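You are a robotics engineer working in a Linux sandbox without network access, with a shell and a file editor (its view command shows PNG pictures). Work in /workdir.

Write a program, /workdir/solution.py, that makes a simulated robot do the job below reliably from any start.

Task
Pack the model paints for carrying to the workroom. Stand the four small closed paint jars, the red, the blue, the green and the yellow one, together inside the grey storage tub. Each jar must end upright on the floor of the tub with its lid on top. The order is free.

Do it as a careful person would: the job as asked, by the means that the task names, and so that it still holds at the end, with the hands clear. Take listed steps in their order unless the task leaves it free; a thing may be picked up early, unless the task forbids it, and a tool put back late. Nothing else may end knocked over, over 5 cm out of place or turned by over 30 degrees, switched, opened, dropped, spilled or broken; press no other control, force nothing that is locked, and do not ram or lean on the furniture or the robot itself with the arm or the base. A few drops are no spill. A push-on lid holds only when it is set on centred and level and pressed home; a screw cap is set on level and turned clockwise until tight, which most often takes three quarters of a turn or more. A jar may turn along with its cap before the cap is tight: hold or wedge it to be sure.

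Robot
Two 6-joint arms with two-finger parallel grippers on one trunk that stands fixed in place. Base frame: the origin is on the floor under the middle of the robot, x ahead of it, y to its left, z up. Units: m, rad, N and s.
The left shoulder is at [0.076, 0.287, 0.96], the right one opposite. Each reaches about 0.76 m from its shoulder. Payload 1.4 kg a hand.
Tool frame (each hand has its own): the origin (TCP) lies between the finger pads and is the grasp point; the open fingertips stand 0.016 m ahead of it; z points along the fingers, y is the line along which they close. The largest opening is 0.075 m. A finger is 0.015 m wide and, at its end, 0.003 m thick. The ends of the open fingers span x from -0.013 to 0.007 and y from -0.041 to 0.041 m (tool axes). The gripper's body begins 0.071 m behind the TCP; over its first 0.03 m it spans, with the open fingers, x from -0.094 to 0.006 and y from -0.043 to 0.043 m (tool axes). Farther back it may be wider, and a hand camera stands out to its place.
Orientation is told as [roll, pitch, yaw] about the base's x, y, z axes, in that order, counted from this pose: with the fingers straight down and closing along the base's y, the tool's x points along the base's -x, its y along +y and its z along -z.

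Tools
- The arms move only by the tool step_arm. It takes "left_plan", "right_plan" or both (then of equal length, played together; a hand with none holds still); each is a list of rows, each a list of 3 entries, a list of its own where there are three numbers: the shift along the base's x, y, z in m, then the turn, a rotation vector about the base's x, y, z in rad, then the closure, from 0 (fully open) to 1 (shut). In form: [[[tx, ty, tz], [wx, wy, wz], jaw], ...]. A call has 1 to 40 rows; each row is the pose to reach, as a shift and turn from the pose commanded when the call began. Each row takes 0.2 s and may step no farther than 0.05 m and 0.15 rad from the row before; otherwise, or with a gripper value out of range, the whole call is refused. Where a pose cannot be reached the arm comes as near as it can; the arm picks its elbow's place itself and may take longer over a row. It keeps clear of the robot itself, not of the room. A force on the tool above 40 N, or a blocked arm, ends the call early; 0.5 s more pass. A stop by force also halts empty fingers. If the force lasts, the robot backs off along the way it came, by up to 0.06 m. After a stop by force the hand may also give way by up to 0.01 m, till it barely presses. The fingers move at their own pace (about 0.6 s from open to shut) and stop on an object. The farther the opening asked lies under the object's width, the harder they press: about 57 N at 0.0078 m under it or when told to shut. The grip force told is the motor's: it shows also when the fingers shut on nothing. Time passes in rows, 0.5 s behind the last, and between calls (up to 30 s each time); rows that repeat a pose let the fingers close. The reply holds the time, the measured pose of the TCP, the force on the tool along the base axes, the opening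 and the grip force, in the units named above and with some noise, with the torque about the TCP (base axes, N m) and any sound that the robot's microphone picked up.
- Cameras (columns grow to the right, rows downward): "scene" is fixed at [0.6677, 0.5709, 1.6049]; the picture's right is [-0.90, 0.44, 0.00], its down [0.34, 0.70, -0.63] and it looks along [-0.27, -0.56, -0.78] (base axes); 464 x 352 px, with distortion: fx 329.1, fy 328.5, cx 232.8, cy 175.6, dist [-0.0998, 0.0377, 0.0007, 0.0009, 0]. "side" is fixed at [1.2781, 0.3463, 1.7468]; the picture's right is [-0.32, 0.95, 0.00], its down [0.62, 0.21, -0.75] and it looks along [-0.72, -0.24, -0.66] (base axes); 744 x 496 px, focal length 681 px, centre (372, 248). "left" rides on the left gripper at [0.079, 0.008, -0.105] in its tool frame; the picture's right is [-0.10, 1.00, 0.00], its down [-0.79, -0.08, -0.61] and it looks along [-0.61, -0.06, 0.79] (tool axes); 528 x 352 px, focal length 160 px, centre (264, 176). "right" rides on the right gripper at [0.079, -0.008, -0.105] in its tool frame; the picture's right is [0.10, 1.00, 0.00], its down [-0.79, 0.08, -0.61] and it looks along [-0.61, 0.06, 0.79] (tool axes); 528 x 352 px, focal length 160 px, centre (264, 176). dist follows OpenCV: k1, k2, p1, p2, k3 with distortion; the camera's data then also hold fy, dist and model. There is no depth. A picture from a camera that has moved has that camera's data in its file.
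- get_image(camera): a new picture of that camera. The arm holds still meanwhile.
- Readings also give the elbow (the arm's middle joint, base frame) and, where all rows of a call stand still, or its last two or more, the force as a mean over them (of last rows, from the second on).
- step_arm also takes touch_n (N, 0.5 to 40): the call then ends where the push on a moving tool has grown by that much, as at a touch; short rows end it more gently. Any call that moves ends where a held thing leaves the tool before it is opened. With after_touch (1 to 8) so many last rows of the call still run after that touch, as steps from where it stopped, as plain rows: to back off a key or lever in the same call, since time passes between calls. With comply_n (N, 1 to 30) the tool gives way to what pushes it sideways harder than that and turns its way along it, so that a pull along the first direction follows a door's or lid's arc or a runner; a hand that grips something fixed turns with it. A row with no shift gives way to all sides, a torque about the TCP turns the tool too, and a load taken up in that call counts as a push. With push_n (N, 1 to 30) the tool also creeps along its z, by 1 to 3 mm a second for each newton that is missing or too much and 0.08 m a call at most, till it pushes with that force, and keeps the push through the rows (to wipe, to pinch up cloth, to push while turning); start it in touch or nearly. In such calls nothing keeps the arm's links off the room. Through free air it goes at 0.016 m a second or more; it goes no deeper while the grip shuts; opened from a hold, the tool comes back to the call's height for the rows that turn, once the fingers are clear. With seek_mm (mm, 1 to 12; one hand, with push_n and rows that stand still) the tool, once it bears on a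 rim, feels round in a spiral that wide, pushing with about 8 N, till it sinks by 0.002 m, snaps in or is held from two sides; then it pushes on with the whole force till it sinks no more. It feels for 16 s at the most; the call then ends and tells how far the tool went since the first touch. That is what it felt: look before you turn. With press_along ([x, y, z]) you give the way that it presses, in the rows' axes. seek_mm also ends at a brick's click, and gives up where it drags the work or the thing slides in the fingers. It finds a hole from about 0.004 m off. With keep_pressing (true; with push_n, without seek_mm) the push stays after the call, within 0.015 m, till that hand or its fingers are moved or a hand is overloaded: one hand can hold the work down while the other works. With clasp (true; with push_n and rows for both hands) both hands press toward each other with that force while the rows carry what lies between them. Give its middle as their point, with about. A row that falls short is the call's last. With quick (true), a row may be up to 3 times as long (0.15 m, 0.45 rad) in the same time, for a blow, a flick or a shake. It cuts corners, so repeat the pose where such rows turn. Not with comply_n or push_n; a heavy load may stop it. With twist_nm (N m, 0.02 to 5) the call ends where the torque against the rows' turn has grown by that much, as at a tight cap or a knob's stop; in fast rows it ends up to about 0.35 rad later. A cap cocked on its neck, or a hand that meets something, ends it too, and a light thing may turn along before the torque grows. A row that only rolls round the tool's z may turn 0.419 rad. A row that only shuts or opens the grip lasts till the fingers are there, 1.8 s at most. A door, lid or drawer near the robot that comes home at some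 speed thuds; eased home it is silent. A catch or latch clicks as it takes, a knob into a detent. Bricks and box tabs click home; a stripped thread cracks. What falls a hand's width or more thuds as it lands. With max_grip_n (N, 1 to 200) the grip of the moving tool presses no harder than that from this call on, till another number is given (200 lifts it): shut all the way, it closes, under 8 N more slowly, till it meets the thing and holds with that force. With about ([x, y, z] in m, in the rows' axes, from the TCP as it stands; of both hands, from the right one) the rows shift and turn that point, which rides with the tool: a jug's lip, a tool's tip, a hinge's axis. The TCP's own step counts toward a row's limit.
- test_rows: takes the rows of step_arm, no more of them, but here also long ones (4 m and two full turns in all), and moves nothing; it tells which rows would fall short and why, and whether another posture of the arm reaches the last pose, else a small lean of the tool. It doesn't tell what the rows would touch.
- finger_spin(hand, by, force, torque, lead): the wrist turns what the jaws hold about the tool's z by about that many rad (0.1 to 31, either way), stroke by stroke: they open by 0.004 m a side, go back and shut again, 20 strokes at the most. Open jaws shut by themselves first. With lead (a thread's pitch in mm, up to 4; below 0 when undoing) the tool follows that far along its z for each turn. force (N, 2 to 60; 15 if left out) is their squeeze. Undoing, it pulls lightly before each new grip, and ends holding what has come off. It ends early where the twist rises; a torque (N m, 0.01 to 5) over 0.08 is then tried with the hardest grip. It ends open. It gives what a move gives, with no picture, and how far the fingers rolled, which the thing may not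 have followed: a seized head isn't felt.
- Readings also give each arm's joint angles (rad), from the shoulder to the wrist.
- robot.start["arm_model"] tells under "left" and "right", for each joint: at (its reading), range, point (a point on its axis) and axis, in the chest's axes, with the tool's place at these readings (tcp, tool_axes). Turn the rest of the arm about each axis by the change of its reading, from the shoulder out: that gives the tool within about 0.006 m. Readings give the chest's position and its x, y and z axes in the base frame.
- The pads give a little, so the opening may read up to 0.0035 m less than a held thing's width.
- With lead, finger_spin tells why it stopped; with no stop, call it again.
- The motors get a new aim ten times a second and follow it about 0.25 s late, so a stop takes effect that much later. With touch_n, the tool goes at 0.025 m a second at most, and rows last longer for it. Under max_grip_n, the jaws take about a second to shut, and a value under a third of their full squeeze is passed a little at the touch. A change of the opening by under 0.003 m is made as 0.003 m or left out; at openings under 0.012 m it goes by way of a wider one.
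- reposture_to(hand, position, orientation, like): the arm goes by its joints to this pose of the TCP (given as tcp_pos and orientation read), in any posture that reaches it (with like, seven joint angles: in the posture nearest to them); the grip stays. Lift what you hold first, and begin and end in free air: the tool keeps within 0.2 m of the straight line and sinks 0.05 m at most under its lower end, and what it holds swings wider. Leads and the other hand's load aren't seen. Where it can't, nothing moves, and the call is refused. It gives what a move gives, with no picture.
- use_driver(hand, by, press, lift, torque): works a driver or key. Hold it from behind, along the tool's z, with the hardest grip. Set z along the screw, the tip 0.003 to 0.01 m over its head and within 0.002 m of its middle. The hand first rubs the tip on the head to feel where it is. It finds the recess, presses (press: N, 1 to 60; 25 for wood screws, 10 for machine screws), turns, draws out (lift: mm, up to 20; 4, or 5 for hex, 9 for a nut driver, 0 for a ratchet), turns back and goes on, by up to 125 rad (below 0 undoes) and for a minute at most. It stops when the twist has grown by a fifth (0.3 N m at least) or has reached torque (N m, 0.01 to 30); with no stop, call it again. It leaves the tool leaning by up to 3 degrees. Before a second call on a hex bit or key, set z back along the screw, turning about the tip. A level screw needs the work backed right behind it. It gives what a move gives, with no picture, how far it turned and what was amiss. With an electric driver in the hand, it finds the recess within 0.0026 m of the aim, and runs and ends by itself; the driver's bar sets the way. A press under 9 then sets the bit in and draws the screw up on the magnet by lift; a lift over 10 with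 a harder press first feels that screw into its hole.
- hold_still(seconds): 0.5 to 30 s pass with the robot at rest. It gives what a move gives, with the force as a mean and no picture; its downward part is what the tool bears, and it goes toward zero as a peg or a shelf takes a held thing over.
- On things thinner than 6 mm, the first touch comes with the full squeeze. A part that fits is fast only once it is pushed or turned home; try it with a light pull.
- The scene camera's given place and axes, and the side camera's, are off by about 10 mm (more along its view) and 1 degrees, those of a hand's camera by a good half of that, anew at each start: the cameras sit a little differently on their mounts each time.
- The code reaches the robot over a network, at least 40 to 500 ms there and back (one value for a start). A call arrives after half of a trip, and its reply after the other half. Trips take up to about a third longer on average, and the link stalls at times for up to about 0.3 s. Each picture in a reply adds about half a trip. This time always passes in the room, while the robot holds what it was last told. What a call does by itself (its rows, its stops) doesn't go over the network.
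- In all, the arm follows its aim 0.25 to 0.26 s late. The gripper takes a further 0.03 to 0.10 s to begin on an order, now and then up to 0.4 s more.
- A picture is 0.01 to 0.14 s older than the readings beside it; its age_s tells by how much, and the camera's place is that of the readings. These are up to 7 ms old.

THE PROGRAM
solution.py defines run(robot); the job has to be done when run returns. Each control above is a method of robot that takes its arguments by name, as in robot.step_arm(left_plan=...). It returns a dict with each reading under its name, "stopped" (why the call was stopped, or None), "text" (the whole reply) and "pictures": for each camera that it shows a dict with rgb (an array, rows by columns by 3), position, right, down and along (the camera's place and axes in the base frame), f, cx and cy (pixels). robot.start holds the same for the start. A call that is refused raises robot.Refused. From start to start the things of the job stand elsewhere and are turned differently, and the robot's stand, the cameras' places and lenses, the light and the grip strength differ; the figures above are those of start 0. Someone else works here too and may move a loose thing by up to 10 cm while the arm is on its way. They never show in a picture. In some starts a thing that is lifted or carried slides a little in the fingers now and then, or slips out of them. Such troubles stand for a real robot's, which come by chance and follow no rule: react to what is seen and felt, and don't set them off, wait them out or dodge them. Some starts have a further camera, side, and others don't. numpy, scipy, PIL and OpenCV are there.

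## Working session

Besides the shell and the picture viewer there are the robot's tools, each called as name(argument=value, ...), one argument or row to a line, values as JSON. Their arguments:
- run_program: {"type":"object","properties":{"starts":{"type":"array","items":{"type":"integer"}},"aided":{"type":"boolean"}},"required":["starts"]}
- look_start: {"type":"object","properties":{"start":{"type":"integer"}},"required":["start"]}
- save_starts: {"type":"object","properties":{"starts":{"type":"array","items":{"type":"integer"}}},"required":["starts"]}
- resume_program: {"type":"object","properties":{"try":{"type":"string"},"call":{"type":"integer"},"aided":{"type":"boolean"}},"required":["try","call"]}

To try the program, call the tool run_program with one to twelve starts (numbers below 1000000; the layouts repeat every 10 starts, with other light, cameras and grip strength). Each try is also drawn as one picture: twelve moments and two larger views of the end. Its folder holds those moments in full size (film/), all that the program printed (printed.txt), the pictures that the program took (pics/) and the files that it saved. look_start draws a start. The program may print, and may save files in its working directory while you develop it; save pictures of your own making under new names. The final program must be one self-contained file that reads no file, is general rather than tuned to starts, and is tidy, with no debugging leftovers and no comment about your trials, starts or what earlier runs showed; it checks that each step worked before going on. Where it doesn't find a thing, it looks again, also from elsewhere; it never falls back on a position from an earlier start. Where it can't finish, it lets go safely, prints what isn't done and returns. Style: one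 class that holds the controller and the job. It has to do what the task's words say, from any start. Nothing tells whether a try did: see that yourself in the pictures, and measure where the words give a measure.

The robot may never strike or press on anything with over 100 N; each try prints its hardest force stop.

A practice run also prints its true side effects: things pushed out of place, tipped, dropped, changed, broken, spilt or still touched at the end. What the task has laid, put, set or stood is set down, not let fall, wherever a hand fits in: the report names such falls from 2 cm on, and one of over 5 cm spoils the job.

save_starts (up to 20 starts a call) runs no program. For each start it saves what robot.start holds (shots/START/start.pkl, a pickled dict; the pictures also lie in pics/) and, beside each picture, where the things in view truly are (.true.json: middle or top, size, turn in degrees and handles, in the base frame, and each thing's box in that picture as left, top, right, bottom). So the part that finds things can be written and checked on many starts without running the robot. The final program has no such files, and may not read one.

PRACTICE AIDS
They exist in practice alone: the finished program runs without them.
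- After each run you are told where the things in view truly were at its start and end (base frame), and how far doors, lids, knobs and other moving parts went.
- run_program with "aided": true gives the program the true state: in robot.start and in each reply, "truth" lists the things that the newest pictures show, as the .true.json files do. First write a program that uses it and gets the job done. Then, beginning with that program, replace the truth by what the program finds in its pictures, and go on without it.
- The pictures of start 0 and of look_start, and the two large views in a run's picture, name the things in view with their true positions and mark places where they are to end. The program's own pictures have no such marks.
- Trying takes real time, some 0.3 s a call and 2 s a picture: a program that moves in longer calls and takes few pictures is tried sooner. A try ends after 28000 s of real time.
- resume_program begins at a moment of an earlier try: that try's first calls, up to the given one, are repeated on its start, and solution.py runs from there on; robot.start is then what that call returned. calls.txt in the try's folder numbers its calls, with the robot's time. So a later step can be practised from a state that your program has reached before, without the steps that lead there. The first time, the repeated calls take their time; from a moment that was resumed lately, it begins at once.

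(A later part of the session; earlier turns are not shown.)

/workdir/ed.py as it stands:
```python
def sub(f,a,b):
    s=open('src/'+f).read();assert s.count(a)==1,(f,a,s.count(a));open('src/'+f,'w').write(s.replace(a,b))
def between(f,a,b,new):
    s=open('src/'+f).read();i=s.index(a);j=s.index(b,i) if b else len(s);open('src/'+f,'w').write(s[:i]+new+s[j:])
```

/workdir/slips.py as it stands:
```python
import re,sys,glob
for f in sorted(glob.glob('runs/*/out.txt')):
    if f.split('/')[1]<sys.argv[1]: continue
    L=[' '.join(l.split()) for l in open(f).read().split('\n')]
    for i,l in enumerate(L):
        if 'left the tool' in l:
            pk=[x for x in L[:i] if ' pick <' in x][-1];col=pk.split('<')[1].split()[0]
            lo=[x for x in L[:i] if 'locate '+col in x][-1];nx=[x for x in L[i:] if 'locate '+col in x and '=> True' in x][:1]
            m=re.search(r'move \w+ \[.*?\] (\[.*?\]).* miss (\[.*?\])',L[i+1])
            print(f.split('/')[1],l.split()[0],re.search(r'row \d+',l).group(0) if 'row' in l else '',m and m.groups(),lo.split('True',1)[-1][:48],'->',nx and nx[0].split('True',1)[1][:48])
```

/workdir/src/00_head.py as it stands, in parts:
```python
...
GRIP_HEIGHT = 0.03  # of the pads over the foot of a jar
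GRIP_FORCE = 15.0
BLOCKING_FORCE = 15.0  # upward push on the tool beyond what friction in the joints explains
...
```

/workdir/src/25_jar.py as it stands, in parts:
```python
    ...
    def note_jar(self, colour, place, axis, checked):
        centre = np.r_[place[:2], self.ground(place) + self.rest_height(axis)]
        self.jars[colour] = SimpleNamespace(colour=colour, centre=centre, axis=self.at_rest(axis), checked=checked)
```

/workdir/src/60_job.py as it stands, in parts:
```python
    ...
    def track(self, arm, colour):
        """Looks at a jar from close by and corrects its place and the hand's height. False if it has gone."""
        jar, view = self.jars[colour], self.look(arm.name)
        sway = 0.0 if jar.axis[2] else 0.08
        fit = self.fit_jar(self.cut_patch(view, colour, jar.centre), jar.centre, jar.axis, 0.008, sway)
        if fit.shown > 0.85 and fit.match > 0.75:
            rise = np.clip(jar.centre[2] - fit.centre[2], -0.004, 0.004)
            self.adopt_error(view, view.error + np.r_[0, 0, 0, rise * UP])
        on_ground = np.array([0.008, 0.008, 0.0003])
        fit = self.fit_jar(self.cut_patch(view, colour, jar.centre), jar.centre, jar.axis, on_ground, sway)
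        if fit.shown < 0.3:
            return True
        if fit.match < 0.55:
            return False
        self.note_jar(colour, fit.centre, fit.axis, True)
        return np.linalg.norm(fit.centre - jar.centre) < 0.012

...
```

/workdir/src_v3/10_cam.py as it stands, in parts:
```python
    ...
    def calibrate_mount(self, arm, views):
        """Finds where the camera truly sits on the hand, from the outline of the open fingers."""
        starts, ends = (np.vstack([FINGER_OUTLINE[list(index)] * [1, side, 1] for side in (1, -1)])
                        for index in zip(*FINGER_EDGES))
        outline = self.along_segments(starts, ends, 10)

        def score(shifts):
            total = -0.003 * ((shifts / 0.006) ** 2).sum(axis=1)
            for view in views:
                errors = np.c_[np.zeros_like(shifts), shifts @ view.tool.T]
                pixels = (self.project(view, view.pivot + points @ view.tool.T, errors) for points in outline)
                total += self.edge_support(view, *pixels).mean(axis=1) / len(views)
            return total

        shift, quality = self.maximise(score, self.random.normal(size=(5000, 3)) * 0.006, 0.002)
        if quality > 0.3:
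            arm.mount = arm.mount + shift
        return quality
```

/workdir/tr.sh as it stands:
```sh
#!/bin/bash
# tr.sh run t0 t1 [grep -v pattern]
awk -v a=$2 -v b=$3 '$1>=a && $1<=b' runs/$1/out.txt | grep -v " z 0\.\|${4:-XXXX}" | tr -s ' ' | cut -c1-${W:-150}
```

View /workdir/runs/010_start63/film.png

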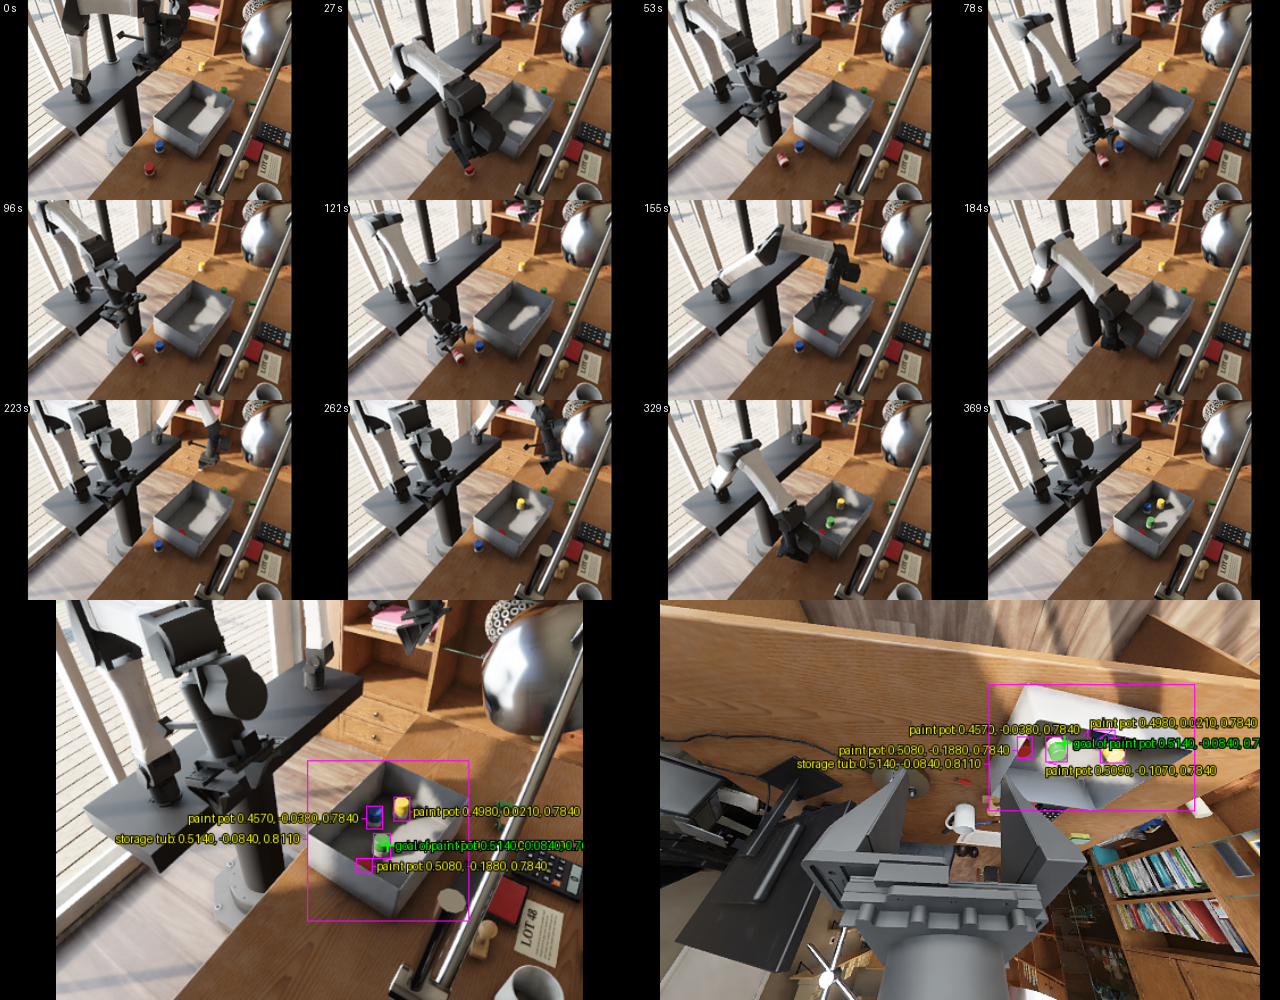

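```bash
cd /workdir && cat > e32.py <<'E'
import re,sys,glob,numpy as np
for run in sys.argv[1:]:
  rows=[]
  for f in sorted(glob.glob('runs/%s_*/out.txt'%run)):
    L=[' '.join(l.split()) for l in open(f).read().split('\n')]
    cur=None
    for l in L:
        if ' deliver <' in l: cur=[];pitch=None
        elif cur is not None and pitch is None and ' move ' in l:
            pitch=float(re.findall(r'\[(.*?)\]',l)[1].split()[1])
        elif cur is not None and 'check_load' in l and 'True' in l:
            a=np.array(re.findall(r'\[(.*?)\]',l)[1].split(),float);cur.append(np.degrees(np.arctan2(-a[0],-a[2])))
        elif '/deliver' in l:
            if len(cur)>1 and abs(cur[0]-np.degrees(pitch))<30: rows.append((f.split('/')[1][9:],round(np.degrees(pitch)),round(cur[0]-np.degrees(pitch)),round(cur[-1]-np.degrees(pitch))))
            cur=None
  r=np.array([x[1:] for x in rows]);print(run,len(r),'rms',np.sqrt((r[:,1:]**2).mean(0)).round(1),[x for x in rows if abs(x[3])>5])
E
python3 e32.py 007 008 009 010; grep -n "pic " runs/010_start63/out.txt | tail -8; cat pics.py
```

```text
007 27 rms [1.7 2.6] []
008 10 rms [2.  2.9] [('41', -5, -4, -7)]
009 8 rms [1.3 1.8] []
010 30 rms [ 2.4 34.8] [('62', 30, 2, 6), ('66', 10, -10, -190)]
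352: 332.1   pic 54 right
360: 340.0  pic 55 right
364: 345.4  pic 56 right
380: 361.1 pic 57 right
386: 367.0  pic 58 scene
387: 367.0  pic 59 right
388: 367.0  pic 60 left
389: 367.0  pic 61 side
from dev import *
D=pickle.load(open(f'runs/{sys.argv[1]}/log2.pkl','rb'));ims=[]
for k in map(int,sys.argv[2:]):
    l=D['log'][k];im=cv2.resize(np.ascontiguousarray(l['pic']['rgb'][:,:,::-1]),(528,352));cv2.putText(im,'%d %s %s'%(k,l['tag'],l['cam']),(4,16),0,.6,(0,255,255),2);ims.append(im)
cv2.imwrite('view/z.png',grid(ims,min(3,len(ims))))
```

```bash
cd /workdir && cat > ends.py <<'E'
import sys,glob,cv2,numpy as np,json,os
# last close look by a hand camera in each try, enlarged
ims=[]
for d in sorted(glob.glob('runs/%s_*'%sys.argv[1])):
    fs=sorted(glob.glob(d+'/pics/*.png'))
    last=max(i for i,f in enumerate(fs) if 'scene' in f)
    f=[f for f in fs[:last] if 'left' in f or 'right' in f][-1]
    im=cv2.imread(f)[20:260,104:424];im=cv2.resize(im,None,fx=1.25,fy=1.25)
    cv2.putText(im,d[9:],(4,16),0,.6,(0,255,255),2);ims.append(im)
while len(ims)%4: ims.append(ims[0]*0)
cv2.imwrite('view/ends.png',np.vstack([np.hstack(ims[i:i+4]) for i in range(0,len(ims),4)]))
E
ls runs/010_start63/pics | tail -8; python3 ends.py 010
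```

```text
231_scene.json
231_scene.png
232_right.json
232_right.png
233_left.json
233_left.png
234_side.json
234_side.png
```

View /workdir/view/ends.png

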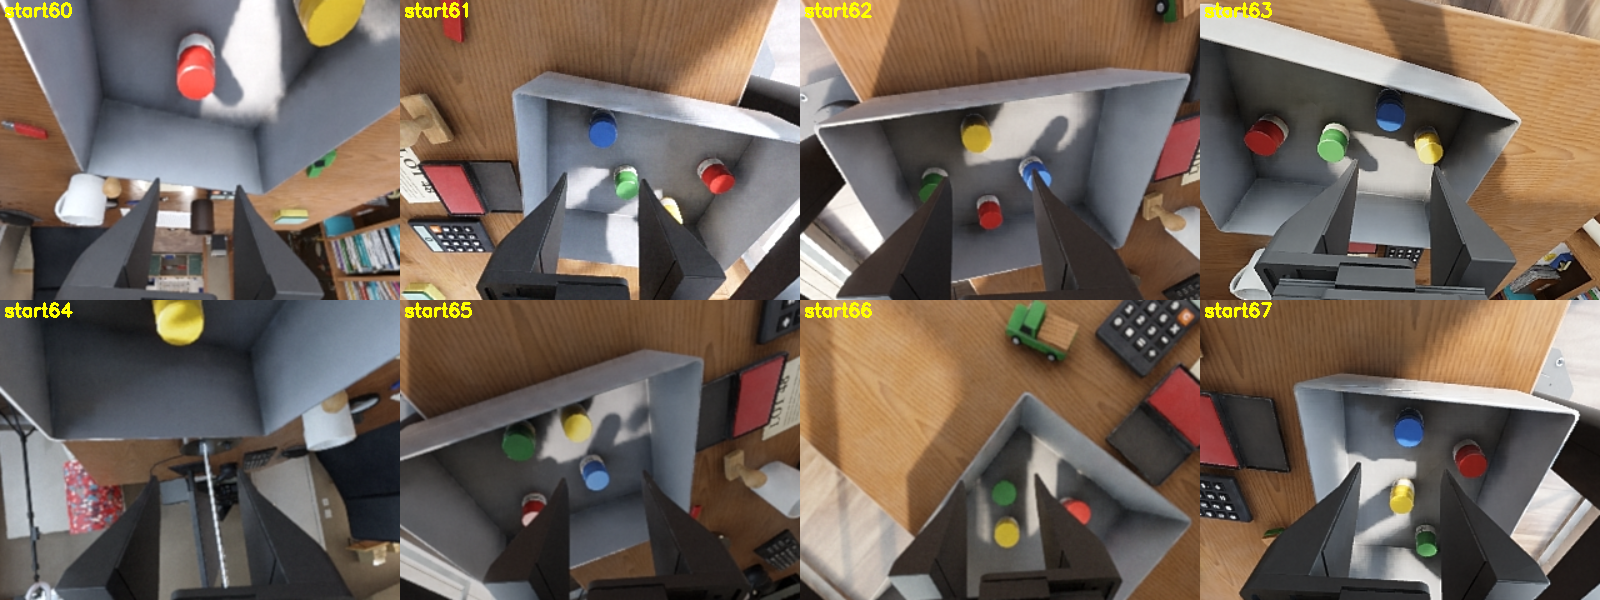

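```bash
cd /workdir && cat e25.py; cat dev.py | head -30
```

```text
# planner dry run with a fallen jar
from dev import *
from multiprocessing import Pool
import resource
mode=sys.argv[1];GRIP_HEIGHT=float(os.environ.get('GH',GRIP_HEIGHT));import dev;dev.GRIP_HEIGHT=GRIP_HEIGHT
def go(n):
    rng=np.random.default_rng(n);c=PaintPacker(SimpleNamespace(start=load(n%10)));T=pickle.load(open('/tmp/lay.pkl','rb'))[n%10]
    c.desk=.756;c.tub=tub_of(T)
    for col,t in jars_of(T).items(): c.note_jar(col,np.array(t['centre']),UP,True);c.homes[col]=np.array(t['centre'][:2])
    col=list(COLOURS)[rng.integers(4)];h=rng.uniform(0,7);ax={'desk':np.array([np.cos(h),np.sin(h),0]),'tub':np.array([np.cos(h),np.sin(h),0]),'lid':-UP,'move':UP}[mode]
    while 1:
        a=rng.uniform(0,7);p=c.jars[col].centre+rng.uniform(.04,.1 if mode=='move' else .06)*np.array([np.cos(a),np.sin(a),0]) if mode!='tub' else np.r_[c.tub[:2]+rng.uniform(-.15,.15,2),0]
        d=c.outside_tub(np.array([p+.02*ax,p-.02*ax]))
        if (d.max()<-.021 if mode=='tub' else d.min()>(.028 if mode=='move' else .018)) and p[0]>.36 and min(np.linalg.norm((p-j.centre)[:2]) for j in c.others([c.jars[col]]))>.05: break
    c.note_jar(col,p,ax,True);out='%d %s %s h%d:'%(n,col[0],p[:2].round(2),np.degrees(c.wrap(h)));t=time.time();mx=0;k=0
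    for it in range(9):
        W=[j for j in c.jars.values() if not c.packed(j)]
        if not W: break
        pl=c.next_plan(W)
        if pl is None: break
        held=c.as_held(pl.jar.axis@c.attitude(*pl.angles),pl.width);mx=max(mx,pl.cost);k+=1
        if pl.jar.colour==col or pl.cost>8: out+=' %s%s%s%s(%d>%d c%.0f)'%(pl.jar.colour[0],'T' if c.outside_tub(pl.spot)<0 else 'D','' if pl.upright else '_','E' if pl.width>.04 else '',np.degrees(pl.angles[1]).round(),np.degrees(pl.spot_angles[1]).round(),pl.cost)
        c.detours_made[pl.jar.colour]+=c.outside_tub(pl.spot)>0;c.note_jar(pl.jar.colour,pl.spot,c.attitude(*pl.spot_angles)@held,True)
    return out+(' FAIL' if W else ''),time.time()-t,resource.getrusage(0).ru_maxrss//1000,mx,k,bool(W)
if not os.path.exists('/tmp/lay.pkl'):
    lay={}
    for f in LOGS: lay[int(f.split('start')[1].split('/')[0])%10]=pickle.load(open(f,'rb'))[0][2]['truth']
    pickle.dump(lay,open('/tmp/lay.pkl','wb'));sys.exit()
with Pool(2) as p:R=p.map(go,range(int(sys.argv[2])),1)
print('\n'.join(r[0] for r in R if r[5] or r[3]>float(sys.argv[3])));print('time',np.mean([r[1]/r[4] for r in R]),'MB',max(r[2] for r in R),'fails',sum(r[5] for r in R))
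print([round(r[3],1) for r in R],[r[4] for r in R])
from lib import *
import glob,os,time,sys
cv2.setNumThreads(1)
_src=''.join(open(f).read() for f in sorted(glob.glob('/workdir/src/*.py')))
open('/tmp/joined.py','w').write(_src); exec(compile(_src,'/tmp/joined.py','exec'))
def blank(state):
    c=PaintPacker(SimpleNamespace(start=state));c.desk=.756;return c
def blank_old(state):
    c=PaintPacker.__new__(PaintPacker);c.state=state;c.arms=[c.build_arm(h) for h in ARMS];c.camera_errors={};c.random=np.random.default_rng(0);c.jars={};c.desk=.756;c.tub=None
    return c
def tub_of(T):
    for t in T:
        if t['name']=='tub': return np.r_[t['top'][:2],np.radians(t['yaw'])]
def jars_of(T): return dict(zip(COLOURS,[t for t in T if t['name']=='paint pot']))
def true_error(c,view,T):
    H,W=view.rgb.shape[:2]
    T=[t for t in T if 'box' in t and 'size' in t and 'centre' in t and t.get('tilt',9)==0 and t['box'][0]>0 and t['box'][1]>0 and t['box'][2]<W and t['box'][3]<H and t['name'] not in('desk lamp',)]
    def res(x):
        r=[x[:3]/.1,x[3:]/.01]
        for th in T:
            uv=c.project(view,corners(th),x)[0]+.5;b=np.r_[uv.min(0),uv.max(0)]-th['box']
            r.append(b if th['name']=='storage tub' else np.r_[b[0]+b[2],b[1]+b[3]]/2)
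        return np.concatenate(r)
    o=least_squares(res,np.zeros(6),loss='soft_l1',x_scale=.01);return o.x,len(T),np.abs(o.fun[6:]).mean() if T else 9
def draw_tub(c,v,im,pose,err,col):
    R=Rot.from_euler('z',pose[2]).as_matrix();s=np.array([[1,-1,0],[1,1,0],[-1,1,0],[-1,-1,0]])*[.15,.11,0];e=np.roll(s,-1,0)
    P=np.vstack([c.along_segments(a,b,n)[0] for a,b,n in((s,e,12),(s+.11*UP,e+.11*UP,30),(s,s+.11*UP,8))])@R.T+pose[[0,1,3]]
    for u,w in c.project(v,P,err)[0]:
        if 0<u<im.shape[1] and 0<w<im.shape[0]: cv2.circle(im,(int(round(u)),int(round(w))),1,col,-1)
def records(f,kinds):
```

```bash
cd /workdir && export OMP_NUM_THREADS=1 OPENBLAS_NUM_THREADS=1 && sed -e "s/rng.uniform(.04,.1 if mode=='move' else .06)/rng.uniform(.02,.25)/" -e "s/else d.min()>(.028 if mode=='move' else .018))/else .0175<d.min()<.03)/" -e "s/out='%d %s %s h%d:'%(n,col\[0\],p\[:2\].round(2),np.degrees(c.wrap(h)))/out='%d %s %s h%d d%s:'%(n,col[0],p[:2].round(2),np.degrees(c.wrap(h)),(d*1000).round())/" e25.py > e33.py && time python3 e33.py desk 40 25; python3 e33.py move 20 12
```

```text
4 g [0.71 0.18] h-154 d[22. 57.]: FAIL
6 b [ 0.62 -0.08] h137 d[27. 56.]: FAIL
11 r [ 0.6  -0.14] h-159 d[28. 62.]: FAIL
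12 g [0.65 0.16] h19 d[40. 21.]: gD_E(50>-5 c29) gT(45>-30 c16)
16 g [0.61 0.08] h172 d[24. 63.]: FAIL
19 g [0.64 0.14] h11 d[59. 21.]: gD_E(50>-10 c31) gT(40>-40 c13)
24 b [ 0.61 -0.17] h162 d[18. 30.]: bD_E(-10>-20 c29) bD_E(-20>-20 c33) bD(50>-35 c35) bT(40>45 c6)
39 y [0.45 0.14] h-143 d[19. 41.]: yD_E(50>20 c27) yT(40>-40 c13)
time 2.774346888164679 MB 142 fails 4
[np.float64(9.8), np.float64(18.5), np.float64(9.9), np.float64(8.2), np.float64(6.1), np.float64(18.1), np.float64(2.3), np.float64(14.6), np.float64(10.5), np.float64(16.7), np.float64(7.4), np.float64(0.8), np.float64(28.6), np.float64(19.1), np.float64(8.0), np.float64(16.2), np.float64(1.6), np.float64(8.6), np.float64(20.6), np.float64(31.0), np.float64(20.1), np.float64(19.2), np.float64(8.8), np.float64(6.6), np.float64(34.6), np.float64(15.2), np.float64(7.2), np.float64(18.7), np.float64(14.7), np.float64(20.9), np.float64(16.8), np.float64(18.9), np.float64(18.8), np.float64(16.7), np.float64(24.7), np.float64(19.5), np.float64(21.0), np.float64(6.4), np.float64(14.0), np.float64(27.1)] [4, 5, 4, 4, 3, 5, 3, 5, 4, 5, 4, 3, 5, 5, 4, 5, 3, 4, 5, 5, 5, 4, 4, 4, 7, 5, 4, 5, 5, 5, 5, 5, 5, 5, 5, 5, 5, 4, 5, 5]
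4 g [0.62 0.17] h-154 d[18. 18.]: gT(-10>-5 c14)
12 g [0.67 0.16] h19 d[29. 29.]: gT(55>45 c19)
19 g [0.64 0.11] h11 d[28. 28.]: FAIL
time 2.2628583977619807 MB 141 fails 1
[np.float64(7.4), np.float64(5.0), np.float64(8.1), np.float64(6.9), np.float64(14.5), np.float64(3.8), np.float64(4.0), np.float64(4.0), np.float64(7.6), np.float64(5.5), np.float64(5.9), np.float64(6.5), np.float64(19.4), np.float64(10.0), np.float64(7.1), np.float64(5.2), np.float64(2.4), np.float64(2.2), np.float64(6.1), np.float64(2.2)] [4, 4, 4, 4, 4, 4, 4, 4, 4, 4, 4, 4, 4, 4, 4, 4, 4, 4, 4, 3]
real	4m8.281s
user	7m45.015s
sys	0m6.948s
```

```bash
cd /workdir && sed -i 's/^GRIP_FORCE = 15.0/GRIP_FORCE = 20.0/' src/00_head.py && sed -i '$ d' src/40_plan.py && cat src/*.py | grep -n -B3 -- "--- moving" && cat src/*.py trace.py > solution.py && python3 -m py_compile solution.py
```

```text
826-            plans += sorted(choice, key=lambda plan: plan.cost)[:1]
827-        return min(plans, key=rank, default=None)
828-
829:    # ------------------------------------------------------------------ moving
```

run_program(
  starts=[68,69,70,71,72,73,78,79],
)

```text
start 68: the program ran to its end; ended at 205 s after 135 calls; force stops 0; side effects: none; picture: runs/011_start68/film.png
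truly, at the start (base frame, m): paint pot middle [0.414, -0.396, 0.78], turned 18.0 degrees; tub top [0.478, -0.034, 0.76], turned -14.0 degrees; paint pot middle [0.546, -0.359, 0.78], turned 66.0 degrees; paint pot middle [0.435, 0.219, 0.78], turned 172.0 degrees; paint pot middle [0.466, 0.163, 0.78], turned -93.0 degrees; storage tub middle [0.478, -0.034, 0.811], turned -14.0 degrees
truly, at the end (base frame, m): paint pot middle [0.416, -0.082, 0.784], turned 108.0 degrees; tub top [0.478, -0.034, 0.76], turned -14.0 degrees; paint pot middle [0.501, -0.058, 0.784], turned 76.0 degrees; paint pot middle [0.444, 0.043, 0.784], turned -36.0 degrees; paint pot middle [0.376, -0.009, 0.784], turned -128.0 degrees; storage tub middle [0.478, -0.034, 0.811], turned -14.0 degrees
truly, parts that move: desk lamp switch turns from 0 (shut) to 40 (open) degrees: -0 at the start, -0 to -0 on the way, -0 at the end; calculator plus key slides from 0 (shut) to 2 (open) mm: -0 at the start, -0 to -0 on the way, -0 at the end; calculator equals key slides from 0 (shut) to 2 (open) mm: -0 at the start, -0 to -0 on the way, -0 at the end; calculator point key slides from 0 (shut) to 2 (open) mm: -0 at the start, -0 to -0 on the way, -0 at the end; calculator minus key slides from 0 (shut) to 2 (open) mm: -0 at the start, -0 to -0 on the way, -0 at the end; calculator three key slides from 0 (shut) to 2 (open) mm: -0 at the start, -0 to -0 on the way, -0 at the end; calculator zero key slides from 0 (shut) to 2 (open) mm: -0 at the start, -0 to -0 on the way, -0 at the end; calculator one key slides from 0 (shut) to 2 (open) mm: -0 at the start, -0 to -0 on the way, -0 at the end
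Done: all four jars stand upright in the tub.
t=203 235MB

start 69: the program ran to its end; ended at 229 s after 133 calls; force stops 0; side effects: none; picture: runs/011_start69/film.png
truly, at the start (base frame, m): paint pot middle [0.511, -0.373, 0.78], turned -3.0 degrees; tub top [0.508, -0.034, 0.76], turned 93.0 degrees; paint pot middle [0.543, -0.261, 0.78], turned -152.0 degrees; paint pot middle [0.572, 0.242, 0.78], turned 66.0 degrees; paint pot middle [0.418, 0.175, 0.78], turned -31.0 degrees; storage tub middle [0.508, -0.034, 0.811], turned 93.0 degrees
truly, at the end (base frame, m): paint pot middle [0.446, -0.106, 0.784], turned 64.0 degrees; tub top [0.508, -0.034, 0.76], turned 93.0 degrees; paint pot middle [0.496, -0.015, 0.784], turned -74.0 degrees; paint pot middle [0.467, 0.07, 0.784], turned -102.0 degrees; paint pot middle [0.556, 0.054, 0.784], turned 142.0 degrees; storage tub middle [0.508, -0.034, 0.811], turned 93.0 degrees
truly, parts that move: desk lamp switch turns from 0 (shut) to 40 (open) degrees: -0 at the start, -0 to -0 on the way, -0 at the end; desk lamp arm turns from -15 (shut) to 35 (open) degrees: 0.1 at the start, 0.1 to 0.1 on the way, 0.1 at the end; calculator plus key slides from 0 (shut) to 2 (open) mm: -0 at the start, -0 to -0 on the way, -0 at the end; calculator equals key slides from 0 (shut) to 2 (open) mm: -0 at the start, -0 to -0 on the way, -0 at the end; calculator point key slides from 0 (shut) to 2 (open) mm: -0 at the start, -0 to -0 on the way, -0 at the end; calculator minus key slides from 0 (shut) to 2 (open) mm: -0 at the start, -0 to -0 on the way, -0 at the end; calculator zero key slides from 0 (shut) to 2 (open) mm: -0 at the start, -0 to -0 on the way, -0 at the end; calculator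 three key slides from 0 (shut) to 2 (open) mm: -0 at the start, -0 to -0 on the way, -0 at the end
Done: all four jars stand upright in the tub.
t=227 239MB

start 70: the program ran to its end; ended at 235 s after 146 calls; force stops 0; side effects: none; picture: runs/011_start70/film.png
truly, at the start (base frame, m): paint pot middle [0.403, -0.238, 0.78], turned -171.0 degrees; tub top [0.497, 0.007, 0.76], turned -11.0 degrees; paint pot middle [0.527, -0.233, 0.78], turned 68.0 degrees; paint pot middle [0.455, 0.176, 0.78], turned -91.0 degrees; paint pot middle [0.465, 0.38, 0.78], turned 46.0 degrees; storage tub middle [0.497, 0.007, 0.811], turned -11.0 degrees
truly, at the end (base frame, m): paint pot middle [0.53, -0.013, 0.784], turned 175.0 degrees; tub top [0.497, 0.007, 0.76], turned -11.0 degrees; paint pot middle [0.451, -0.048, 0.784], turned -168.0 degrees; paint pot middle [0.496, 0.075, 0.784], turned 104.0 degrees; paint pot middle [0.401, 0.045, 0.784], turned 28.0 degrees; storage tub middle [0.497, 0.007, 0.811], turned -11.0 degrees
truly, parts that move: calculator zero key slides from 0 (shut) to 2 (open) mm: -0 at the start, -0 to -0 on the way, -0 at the end; calculator point key slides from 0 (shut) to 2 (open) mm: -0 at the start, -0 to -0 on the way, -0 at the end; calculator one key slides from 0 (shut) to 2 (open) mm: -0 at the start, -0 to -0 on the way, -0 at the end; calculator equals key slides from 0 (shut) to 2 (open) mm: -0 at the start, -0 to -0 on the way, -0 at the end; calculator plus key slides from 0 (shut) to 2 (open) mm: -0 at the start, -0 to -0 on the way, -0 at the end; calculator minus key slides from 0 (shut) to 2 (open) mm: -0 at the start, -0 to -0 on the way, -0 at the end; calculator three key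 slides from 0 (shut) to 2 (open) mm: -0 at the start, -0 to -0 on the way, -0 at the end; calculator two key slides from 0 (shut) to 2 (open) mm: -0 at the start, -0 to -0 on the way, -0 at the end
Done: all four jars stand upright in the tub.
t=233 239MB

start 71: the program ran to its end; ended at 235 s after 142 calls; force stops 0; side effects: none; picture: runs/011_start71/film.png
truly, at the start (base frame, m): paint pot middle [0.521, -0.285, 0.78], turned 73.0 degrees; tub top [0.426, -0.022, 0.76], turned -10.0 degrees; paint pot middle [0.419, -0.286, 0.78], turned 122.0 degrees; paint pot middle [0.55, 0.305, 0.78], turned 57.0 degrees; paint pot middle [0.379, 0.28, 0.78], turned -86.0 degrees; storage tub middle [0.426, -0.022, 0.811], turned -10.0 degrees
truly, at the end (base frame, m): paint pot middle [0.491, -0.098, 0.784], turned -151.0 degrees; tub top [0.426, -0.022, 0.76], turned -10.0 degrees; paint pot middle [0.348, -0.074, 0.784], turned -158.0 degrees; paint pot middle [0.429, -0.008, 0.784], turned 32.0 degrees; paint pot middle [0.334, 0.024, 0.784], turned -90.0 degrees; storage tub middle [0.426, -0.022, 0.811], turned -10.0 degrees; desk lamp middle [0.655, -0.4, 1.041], turned 90.0 degrees; usb stick middle [0.64, -0.21, 0.76], turned 160.0 degrees; model lorry middle [0.67, 0.25, 0.776], turned 110.0 degrees; desk lamp switch middle [0.692, -0.37, 0.783], turned to -0.0 degrees (shut 0.0, open 40.0)
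truly, parts that move: desk lamp switch turns from 0 (shut) to 40 (open) degrees: -0 at the start, -0 to -0 on the way, -0 at the end; calculator zero key slides from 0 (shut) to 2 (open) mm: -0 at the start, -0 to -0 on the way, -0 at the end; calculator point key slides from 0 (shut) to 2 (open) mm: -0 at the start, -0 to -0 on the way, -0 at the end; calculator one key slides from 0 (shut) to 2 (open) mm: -0 at the start, -0 to -0 on the way, -0 at the end; calculator equals key slides from 0 (shut) to 2 (open) mm: -0 at the start, -0 to -0 on the way, -0 at the end; calculator two key slides from 0 (shut) to 2 (open) mm: -0 at the start, -0 to -0 on the way, -0 at the end; calculator four key slides from 0 (shut) to 2 (open) mm: -0 at the start, -0 to -0 on the way, -0 at the end; calculator plus key slides from 0 (shut) to 2 (open) mm: -0 at the start, -0 to -0 on the way, -0 at the end
Done: all four jars stand upright in the tub.
t=233 253MB track@94 pick@94

start 72: the program ran to its end; ended at 238 s after 154 calls; force stops 0; side effects: none; picture: runs/011_start72/film.png
truly, at the start (base frame, m): paint pot middle [0.453, -0.402, 0.78], turned -66.0 degrees; tub top [0.549, 0.032, 0.76], turned 172.0 degrees; paint pot middle [0.623, -0.353, 0.78], turned -145.0 degrees; paint pot middle [0.521, 0.275, 0.78], turned -7.0 degrees; paint pot middle [0.558, 0.397, 0.78], turned 91.0 degrees; storage tub middle [0.549, 0.032, 0.811], turned 172.0 degrees
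truly, at the end (base frame, m): paint pot middle [0.51, -0.028, 0.784], turned 41.0 degrees; tub top [0.549, 0.032, 0.76], turned 172.0 degrees; paint pot middle [0.598, 0.015, 0.784], turned -139.0 degrees; paint pot middle [0.447, 0.051, 0.784], turned -6.0 degrees; paint pot middle [0.545, 0.1, 0.784], turned -108.0 degrees
truly, parts that move: calculator zero key slides from 0 (shut) to 2 (open) mm: -0 at the start, -0 to -0 on the way, -0 at the end; calculator point key slides from 0 (shut) to 2 (open) mm: -0 at the start, -0 to -0 on the way, -0 at the end; calculator one key slides from 0 (shut) to 2 (open) mm: -0 at the start, -0 to -0 on the way, -0 at the end; calculator equals key slides from 0 (shut) to 2 (open) mm: -0 at the start, -0 to -0 on the way, -0 at the end; calculator two key slides from 0 (shut) to 2 (open) mm: -0 at the start, -0 to -0 on the way, -0 at the end; calculator plus key slides from 0 (shut) to 2 (open) mm: -0 at the start, -0 to -0 on the way, -0 at the end; calculator three key slides from 0 (shut) to 2 (open) mm: -0 at the start, -0 to -0 on the way, -0 at the end; calculator four key slides from 0 (shut) to 2 (open) mm: -0 at the start, -0 to -0 on the way, -0 at the end
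Done: all four jars stand upright in the tub.
t=236 237MB

start 73: the program ran to its end; ended at 284 s after 182 calls; force stops 0; side effects: none; picture: runs/011_start73/film.png
truly, at the start (base frame, m): paint pot middle [0.483, -0.383, 0.78], turned -32.0 degrees; tub top [0.514, -0.084, 0.76], turned -95.0 degrees; paint pot middle [0.461, -0.283, 0.78], turned -177.0 degrees; paint pot middle [0.558, 0.17, 0.78], turned 75.0 degrees; paint pot middle [0.369, 0.315, 0.78], turned -86.0 degrees; storage tub middle [0.514, -0.084, 0.811], turned -95.0 degrees
truly, at the end (base frame, m): paint pot middle [0.45, -0.129, 0.784], turned -26.0 degrees; tub top [0.514, -0.084, 0.76], turned -95.0 degrees; paint pot middle [0.524, -0.188, 0.784], turned -16.0 degrees; paint pot middle [0.585, -0.076, 0.784], turned -67.0 degrees; paint pot middle [0.496, 0.021, 0.784], turned 179.0 degrees; storage tub middle [0.514, -0.084, 0.811], turned -95.0 degrees
truly, parts that move: desk lamp switch turns from 0 (shut) to 40 (open) degrees: -0 at the start, -0 to -0 on the way, -0 at the end; calculator plus key slides from 0 (shut) to 2 (open) mm: -0 at the start, -0 to -0 on the way, -0 at the end; calculator equals key slides from 0 (shut) to 2 (open) mm: -0 at the start, -0 to -0 on the way, -0 at the end; calculator point key slides from 0 (shut) to 2 (open) mm: -0 at the start, -0 to -0 on the way, -0 at the end; desk lamp arm turns from -15 (shut) to 35 (open) degrees: 0.1 at the start, 0.1 to 0.1 on the way, 0.1 at the end; calculator minus key slides from 0 (shut) to 2 (open) mm: -0 at the start, -0 to -0 on the way, -0 at the end; calculator three key slides from 0 (shut) to 2 (open) mm: -0 at the start, -0 to -0 on the way, -0 at the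 end; calculator zero key slides from 0 (shut) to 2 (open) mm: -0 at the start, -0 to -0 on the way, -0 at the end
Done: all four jars stand upright in the tub.
t=282 256MB track@37 pick@37 !!slip@200

start 78: the program ran to its end; ended at 225 s after 134 calls; force stops 0; side effects: none; picture: runs/011_start78/film.png
truly, at the start (base frame, m): paint pot middle [0.414, -0.396, 0.78], turned 18.0 degrees; tub top [0.478, -0.034, 0.76], turned -14.0 degrees; paint pot middle [0.546, -0.359, 0.78], turned 66.0 degrees; paint pot middle [0.435, 0.219, 0.78], turned 172.0 degrees; paint pot middle [0.466, 0.163, 0.78], turned -93.0 degrees; storage tub middle [0.478, -0.034, 0.811], turned -14.0 degrees
truly, at the end (base frame, m): paint pot middle [0.413, -0.082, 0.784], turned 107.0 degrees; tub top [0.478, -0.034, 0.76], turned -14.0 degrees; paint pot middle [0.497, -0.052, 0.784], turned 78.0 degrees; paint pot middle [0.442, 0.044, 0.784], turned -34.0 degrees; paint pot middle [0.38, -0.011, 0.784], turned -125.0 degrees; storage tub middle [0.478, -0.034, 0.811], turned -14.0 degrees; desk lamp middle [0.705, -0.45, 1.041], turned 90.0 degrees
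truly, parts that move: desk lamp switch turns from 0 (shut) to 40 (open) degrees: -0 at the start, -0 to -0 on the way, -0 at the end; calculator plus key slides from 0 (shut) to 2 (open) mm: -0 at the start, -0 to -0 on the way, -0 at the end; calculator equals key slides from 0 (shut) to 2 (open) mm: -0 at the start, -0 to -0 on the way, -0 at the end; calculator point key slides from 0 (shut) to 2 (open) mm: -0 at the start, -0 to -0 on the way, -0 at the end; calculator minus key slides from 0 (shut) to 2 (open) mm: -0 at the start, -0 to -0 on the way, -0 at the end; calculator three key slides from 0 (shut) to 2 (open) mm: -0 at the start, -0 to -0 on the way, -0 at the end; calculator zero key slides from 0 (shut) to 2 (open) mm: -0 at the start, -0 to -0 on the way, -0 at the end; calculator one key slides from 0 (shut) to 2 (open) mm: -0 at the start, -0 to -0 on the way, -0 at the end
Done: all four jars stand upright in the tub.
t=222 239MB

start 79: the program ran to its end; ended at 281 s after 175 calls; force stops 0; side effects: none; picture: runs/011_start79/film.png
truly, at the start (base frame, m): paint pot middle [0.511, -0.373, 0.78], turned -3.0 degrees; tub top [0.508, -0.034, 0.76], turned 93.0 degrees; paint pot middle [0.543, -0.261, 0.78], turned -152.0 degrees; paint pot middle [0.572, 0.242, 0.78], turned 66.0 degrees; paint pot middle [0.418, 0.175, 0.78], turned -31.0 degrees; storage tub middle [0.508, -0.034, 0.811], turned 93.0 degrees
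truly, at the end (base frame, m): paint pot middle [0.5, -0.136, 0.784], turned 166.0 degrees; tub top [0.508, -0.034, 0.76], turned 93.0 degrees; paint pot middle [0.514, -0.027, 0.784], turned -90.0 degrees; paint pot middle [0.503, 0.071, 0.784], turned -119.0 degrees; paint pot middle [0.44, 0.012, 0.784], turned -90.0 degrees; storage tub middle [0.508, -0.034, 0.811], turned 93.0 degrees
truly, parts that move: desk lamp switch turns from 0 (shut) to 40 (open) degrees: -0 at the start, -0 to -0 on the way, -0 at the end; desk lamp arm turns from -15 (shut) to 35 (open) degrees: 0.1 at the start, 0.1 to 0.1 on the way, 0.1 at the end; calculator plus key slides from 0 (shut) to 2 (open) mm: -0 at the start, -0 to -0 on the way, -0 at the end; calculator equals key slides from 0 (shut) to 2 (open) mm: -0 at the start, -0 to -0 on the way, -0 at the end; calculator minus key slides from 0 (shut) to 2 (open) mm: -0 at the start, -0 to -0 on the way, -0 at the end; calculator point key slides from 0 (shut) to 2 (open) mm: -0 at the start, -0 to -0 on the way, -0 at the end; calculator three key slides from 0 (shut) to 2 (open) mm: -0 at the start, -0 to -0 on the way, -0 at the end; calculator zero key slides from 0 (shut) to 2 (open) mm: -0 at the start, -0 to -0 on the way, -0 at the end
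Done: all four jars stand upright in the tub.
t=279 258MB track@88 pick@88 !!slip@216
```

```bash
cd /workdir && for a in "010_start62 72 92" "011_start71 86 104" "011_start73 29 48" "011_start79 80 100"; do echo == $a; W=140 ./tr.sh $a "pic \|anchor\|/approach\| approach\| pick <"; done; python3 slips.py 011
```

```text
== 010_start62 72 92
 72.4 move left [0.555 0.402 0.926] [ 1.599 -0.087 0. ] => True n2 miss [ 0.4 -1.8 0.8] F[-12.9, -4.4, -3.0] gap 0.0605
 72.4 locate yellow [left] => True [0.56 0.408 0.776] [[0.0, 0.0, 1.0], True]
 75.5 move left [0.56 0.408 0.841] [ 1.609 -0.087 0. ] 0.012 0.005 => True n1 miss [ 0.7 -0.5 0.4] F[1.2, -0.3, 0.9] gap 0.0605
 75.5 fit_jar => [0.565 0.414 0.75 ] ax[0. 0. 1.] m0.00 s1.00 l-0.60
 75.5 fit_jar => [0.503 0.382 0.776] ax[0. 0. 1.] m0.00 s0.17 l-0.00
 75.5 track left yellow => True [ 0.9 1.3 -1.5] [ 2. 4. -7.]
 80.5 move left [0.56 0.408 0.818] [ 1.609 -0.087 0. ] 0.012 0.002 => True n5 miss [-0.8 -0.5 -1.1] F[10.0, 3.1, -0.1] gap 0.0605
 80.5 fit_jar => [0.506 0.43 0.782] ax[0. 0. 1.] m0.00 s0.09 l-0.16
 80.5 fit_jar => [0.619 0.386 0.776] ax[0. 0. 1.] m0.00 s0.70 l-0.09
 80.5 track left yellow => False [ 0.9 1.3 -1.5] [ 2. 4. -7.]
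 80.5 /pick => False
 82.9 move left [0.559 0.407 0.926] [ 1.609 -0.081 -0.014] => True n1 miss [ 2.1 0.2 -3.3] F[0.1, -0.8, -2.7] gap 0.0605
 82.9 locate yellow [left] => True [0.601 0.324 0.776] [[0.0, 0.0, 1.0], True]
 82.9 next_plan [red blue yellow] => <red right [ 0.457 -0.402 0.776] [-14. 0. 0.]->[ 0.505 -0.028 0.785] [91. 0. -6.] c2.9>
 88.5 move left [0.35 0.34 0.946] [0. 0.35 0. ] => True n1 miss [ 0.3 2.5 10.4] F[3.4, 1.3, 2.2] gap 0.0605
 89.8 move left [0.35 0.34 1.04] [0. 0.35 0. ] => True n1 miss [-1.3 -2. 1. ] F[-3.2, 0.9, -3.0] gap 0.0751
== 011_start71 86 104
 88.4 move left [0.379 0.279 0.93 ] [-0.065 -0.087 0. ] => True n1 miss [ 1.6 -2.7 3.7] F[8.5, -2.2, 1.4] gap 0.0609
 88.4 locate yellow [left] => True [0.38 0.278 0.78 ] [[0.0, 0.0, 1.0], True]
 94.4 move left [0.38 0.278 0.845] [-0.069 -0.087 0. ] 0.012 0.005 => True n3 miss [ 1.2 0. -1.8] F[-3.0, 1.8, -1.1] gap 0.0609
 94.4 fit_jar => [0.376 0.279 0.753] ax[0. 0. 1.] m0.00 s1.00 l-0.58
 94.4 fit_jar => [0.417 0.331 0.78 ] ax[0. 0. 1.] m0.00 s0.62 l-0.44
 94.4 track left yellow => False [-1.8 -1. -0.8] [ 5. -4. -1.]
 94.4 /pick => False
 96.7 move left [0.381 0.278 0.93 ] [-0.073 -0.088 -0. ] => True n1 miss [-0.2 0.5 -4.8] F[2.3, -0.4, -1.7] gap 0.0609
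 96.7 locate yellow [left] => True [0.367 0.221 0.78 ] [[0.0, 0.0, 1.0], True]
 96.7 next_plan [red blue yellow] => <yellow left [0.367 0.221 0.78 ] [-9. -5. 0.]->[0.332 0.024 0.789] [-15. -5. 0.] c0.8>
 101.5 move left [0.367 0.221 0.93 ] [-0.165 -0.087 0. ] => True n1 miss [1.8 0.2 0.7] F[-1.5, 0.6, -1.7] gap 0.0609
 101.5 locate yellow [left] => True [0.368 0.221 0.78 ] [[0.0, 0.0, 1.0], True]
== 011_start73 29 48
 33.7 move right [ 0.481 -0.381 0.925] [-0.451 -0.087 0. ] => True n1 miss [-1.7 -1.3 1.9] F[-6.4, 1.9, -1.5] gap 0.0599
 33.7 locate red [right] => True [ 0.481 -0.382 0.774] [[0.0, 0.0, 1.0], True]
 37.7 move right [ 0.481 -0.382 0.84 ] [-0.454 -0.087 0. ] 0.012 0.005 => True n1 miss [-0.6 1.4 1.9] F[0.3, 0.4, -0.8] gap 0.0599
 37.7 fit_jar => [ 0.502 -0.441 0.804] ax[0. 0. 1.] m0.00 s0.51 l0.00
 37.7 fit_jar => [ 0.51 -0.324 0.774] ax[0. 0. 1.] m0.00 s0.75 l-0.23
 37.7 track right red => False [-1.4 -0.7 3.4] [-3. 2. -6.]
 37.7 /pick => False
 40.8 move right [ 0.48 -0.38 0.925] [-0.452 -0.091 0. ] => True n2 miss [ 0.1 -1.4 1.2] F[5.0, -1.3, 0.7] gap 0.0599
 40.8 locate red [right] => True [ 0.411 -0.371 0.774] [[0.0, 0.0, 1.0], True]
 40.8 next_plan [red blue green yellow] => <red right [ 0.411 -0.371 0.774] [-16. -10. 0.]->[ 0.444 -0.128 0.784] [ -6. -10. 0.] c0.6>
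 45.7 move right [ 0.411 -0.371 0.925] [-0.288 -0.175 0. ] => True n1 miss [ 0.8 -1. 4.4] F[10.9, -1.2, 2.0] gap 0.0599
 45.7 locate red [right] => True [ 0.412 -0.372 0.774] [[0.0, 0.0, 1.0], True]
== 011_start79 80 100
 84.0 move right [ 0.54 -0.264 0.924] [-0.012 0.087 0.087] => True n1 miss [-1.7 -0.1 -0.2] F[-5.1, 0.5, -2.1] gap 0.0614
 84.0 locate blue [right] => True [ 0.54 -0.263 0.774] [[0.0, 0.0, 1.0], True]
 88.0 move right [ 0.54 -0.263 0.839] [-0.01 0.087 0.087] 0.012 0.005 => True n2 miss [ 0.5 -0.1 -0.3] F[-2.5, 0.1, 0.4] gap 0.0614
 88.0 fit_jar => [ 0.488 -0.285 0.726] ax[0. 0. 1.] m0.00 s0.14 l0.00
 88.0 fit_jar => [ 0.533 -0.214 0.774] ax[0. 0. 1.] m0.00 s0.99 l-0.65
 88.0 track right blue => False [-0.6 -3.4 -3.3] [-4. -1. -7.]
 88.0 /pick => False
 91.5 move right [ 0.54 -0.263 0.924] [-0.007 0.108 0.091] => True n2 miss [ 0.8 -0.5 -1.1] F[-0.7, -0.1, -1.3] gap 0.0614
 91.5 locate blue [right] => True [ 0.585 -0.324 0.774] [[0.0, 0.0, 1.0], True]
 91.5 next_plan [blue green yellow] => <blue right [ 0.585 -0.324 0.774] [-3. 15. 0.]->[ 0.509 -0.035 0.783] [61. 15. 0.] c1.1>
 96.9 move right [ 0.585 -0.324 0.924] [-0.047 0.262 0. ] => True n2 miss [ 0.3 -1.3 -0.1] F[-10.0, 0.5, -2.2] gap 0.0614
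 96.9 locate blue [right] => True [ 0.585 -0.324 0.774] [[0.0, 0.0, 1.0], True]
 99.8 move right [ 0.585 -0.324 0.839] [-0.045 0.262 0. ] 0.012 0.005 => True n1 miss [-1.3 -2.2 -0.8] F[-11.7, -0.3, 0.0] gap 0.0614
 99.8 fit_jar => [ 0.584 -0.32 0.777] ax[0. 0. 1.] m0.89 s1.00 l0.65
 99.8 fit_jar => [ 0.584 -0.32 0.774] ax[0. 0. 1.] m0.90 s1.00 l0.65
 99.8 track right blue => True [-0.3 -2.7 -2.6] [ 1. -2. -8.]
011_start73 200.4 row 8 ('[-0.076 0.524 0. ]', '[ 4.7 -2.9 -24.9]')  [0.556 0.173 0.774] [[0.0, 0.0, 1.0], True] ->  [0.541 0.21 0.767] [[-0.43, 0.9, -0.0], False]
011_start79 216.4 row 6 ('[ 0.972 0. -0.087]', '[ -1.6 1.6 -59.1]')  [0.419 0.174 0.774] [[0.0, 0.0, 1.0], True] ->  [0.417 0.174 0.774] [[0.0, 0.0, 1.0], False]
```

```bash
cd /workdir && cat > /tmp/p.py <<'E'
import sys;sys.path.insert(0,'/workdir')
from ed import *
sub('60_job.py','''        if fit.shown < 0.3:
            return True
        if fit.match < 0.55:
            return False
        self.note_jar(colour, fit.centre, fit.axis, True)
''','''        if fit.shown > 0.3:
            if fit.match < 0.55:
                return False
            self.note_jar(colour, fit.centre, fit.axis, True)
''')
E
python3 /tmp/p.py; cat > e34.py <<'E'
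import re,glob,numpy as np
for f in sorted(glob.glob('runs/*/out.txt')):
    if f.split('/')[1]<'005': continue
    L=[' '.join(l.split()) for l in open(f).read().split('\n')]
    pos={};touched=set();tg=[];st=''
    for l in L:
        m=re.search(r' (approach|pick|deliver) <(\w+)',l)
        if m:
            st=m.group(1)
            if not tg or tg[-1]!=m.group(2): tg.append(m.group(2))
            if st=='deliver': touched.add(m.group(2))
        if 'set_gap' in l and ' 0.000' in l and tg: touched.add(tg[-1])
        m=re.search(r'locate (\w+) .*?=> True \[(.*?)\]',l)
        if m:
            c,p=m.group(1),np.array(m.group(2).split(),float)
            if c in pos and c not in touched and np.linalg.norm(p-pos[c])>.03:
                print(f.split('/')[1],l.split()[0],c,st,tg,'%.3f'%np.linalg.norm(p-pos[c]),'nearest other %.3f'%min(np.linalg.norm(p-q) for k,q in pos.items() if k!=c))
            pos[c]=p
E
python3 e34.py
```

```text
005_start0 30.0 yellow pick ['yellow'] 0.060 nearest other 0.197
005_start3 123.9 blue pick ['yellow', 'red', 'blue'] 0.058 nearest other 0.188
006_start29 130.4 blue pick ['red', 'blue'] 0.057 nearest other 0.149
007_start22 137.9 red pick ['green', 'yellow', 'red'] 0.061 nearest other 0.220
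007_start3 33.5 red pick ['red'] 0.086 nearest other 0.169
008_start44 38.7 green pick ['green'] 0.081 nearest other 0.224
009_start50 36.2 yellow pick ['yellow'] 0.068 nearest other 0.135
010_start62 82.9 yellow pick ['green', 'yellow'] 0.093 nearest other 0.318
011_start71 96.7 yellow pick ['green', 'yellow'] 0.058 nearest other 0.241
011_start73 40.8 red pick ['red'] 0.071 nearest other 0.102
011_start79 91.5 blue pick ['red', 'blue'] 0.076 nearest other 0.208
```

```bash
cd /workdir && cat > /tmp/p.py <<'E'
import sys;sys.path.insert(0,'/workdir')
from ed import *
sub('10_cam.py','''            arm.mount = arm.mount + shift
        return quality
''','''            arm.mount = arm.mount + shift
''')
E
python3 /tmp/p.py; cat src/*.py > solution.py; python3 -m py_compile solution.py; python3 - <<'E'
import re,ast,collections
s=open('/workdir/solution.py').read();t=ast.parse(s)
w=collections.Counter(re.findall(r'\w+',s))
print('unused',[n.name for n in ast.walk(t) if isinstance(n,ast.FunctionDef) and w[n.name]<2],[k for k in w if k.isupper() and len(k)>2 and w[k]<2])
for fn in ast.walk(t):
    if isinstance(fn,ast.FunctionDef):
        st={n.id for n in ast.walk(fn) if isinstance(n,ast.Name) and isinstance(n.ctx,ast.Store)}|{a.arg for a in fn.args.args}
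        ld={n.id for n in ast.walk(fn) if isinstance(n,ast.Name) and isinstance(n.ctx,ast.Load)}
        if st-ld-{'_'}: print(fn.name,st-ld-{'_'})
print('long',[i+1 for i,l in enumerate(s.split('\n')) if len(l)>120 or l!=l.rstrip()])
print([l for l in s.split('\n') if re.search(r'open\(|truth|pickle|print\(|trial|debug|TODO',l)])
E
wc -l solution.py; md5sum solution.py
```

```text
unused ['__init__'] ['COLOR_RGB2LAB', 'INTER_LINEAR', 'BORDER_CONSTANT', 'COLOR_RGB2HSV', 'CC_STAT_AREA']
long []
['            print("The tub was not found.")', '                print("The robot refused a move:", refusal)', '            print("Not done: these jars were not seen upright in the tub:", ", ".join(self.undone()))', '            print("Done: all four jars stand upright in the tub.")']
1233 solution.py
f23868aaf5c0d7c0e43bd33d9a5344b9  solution.py
```

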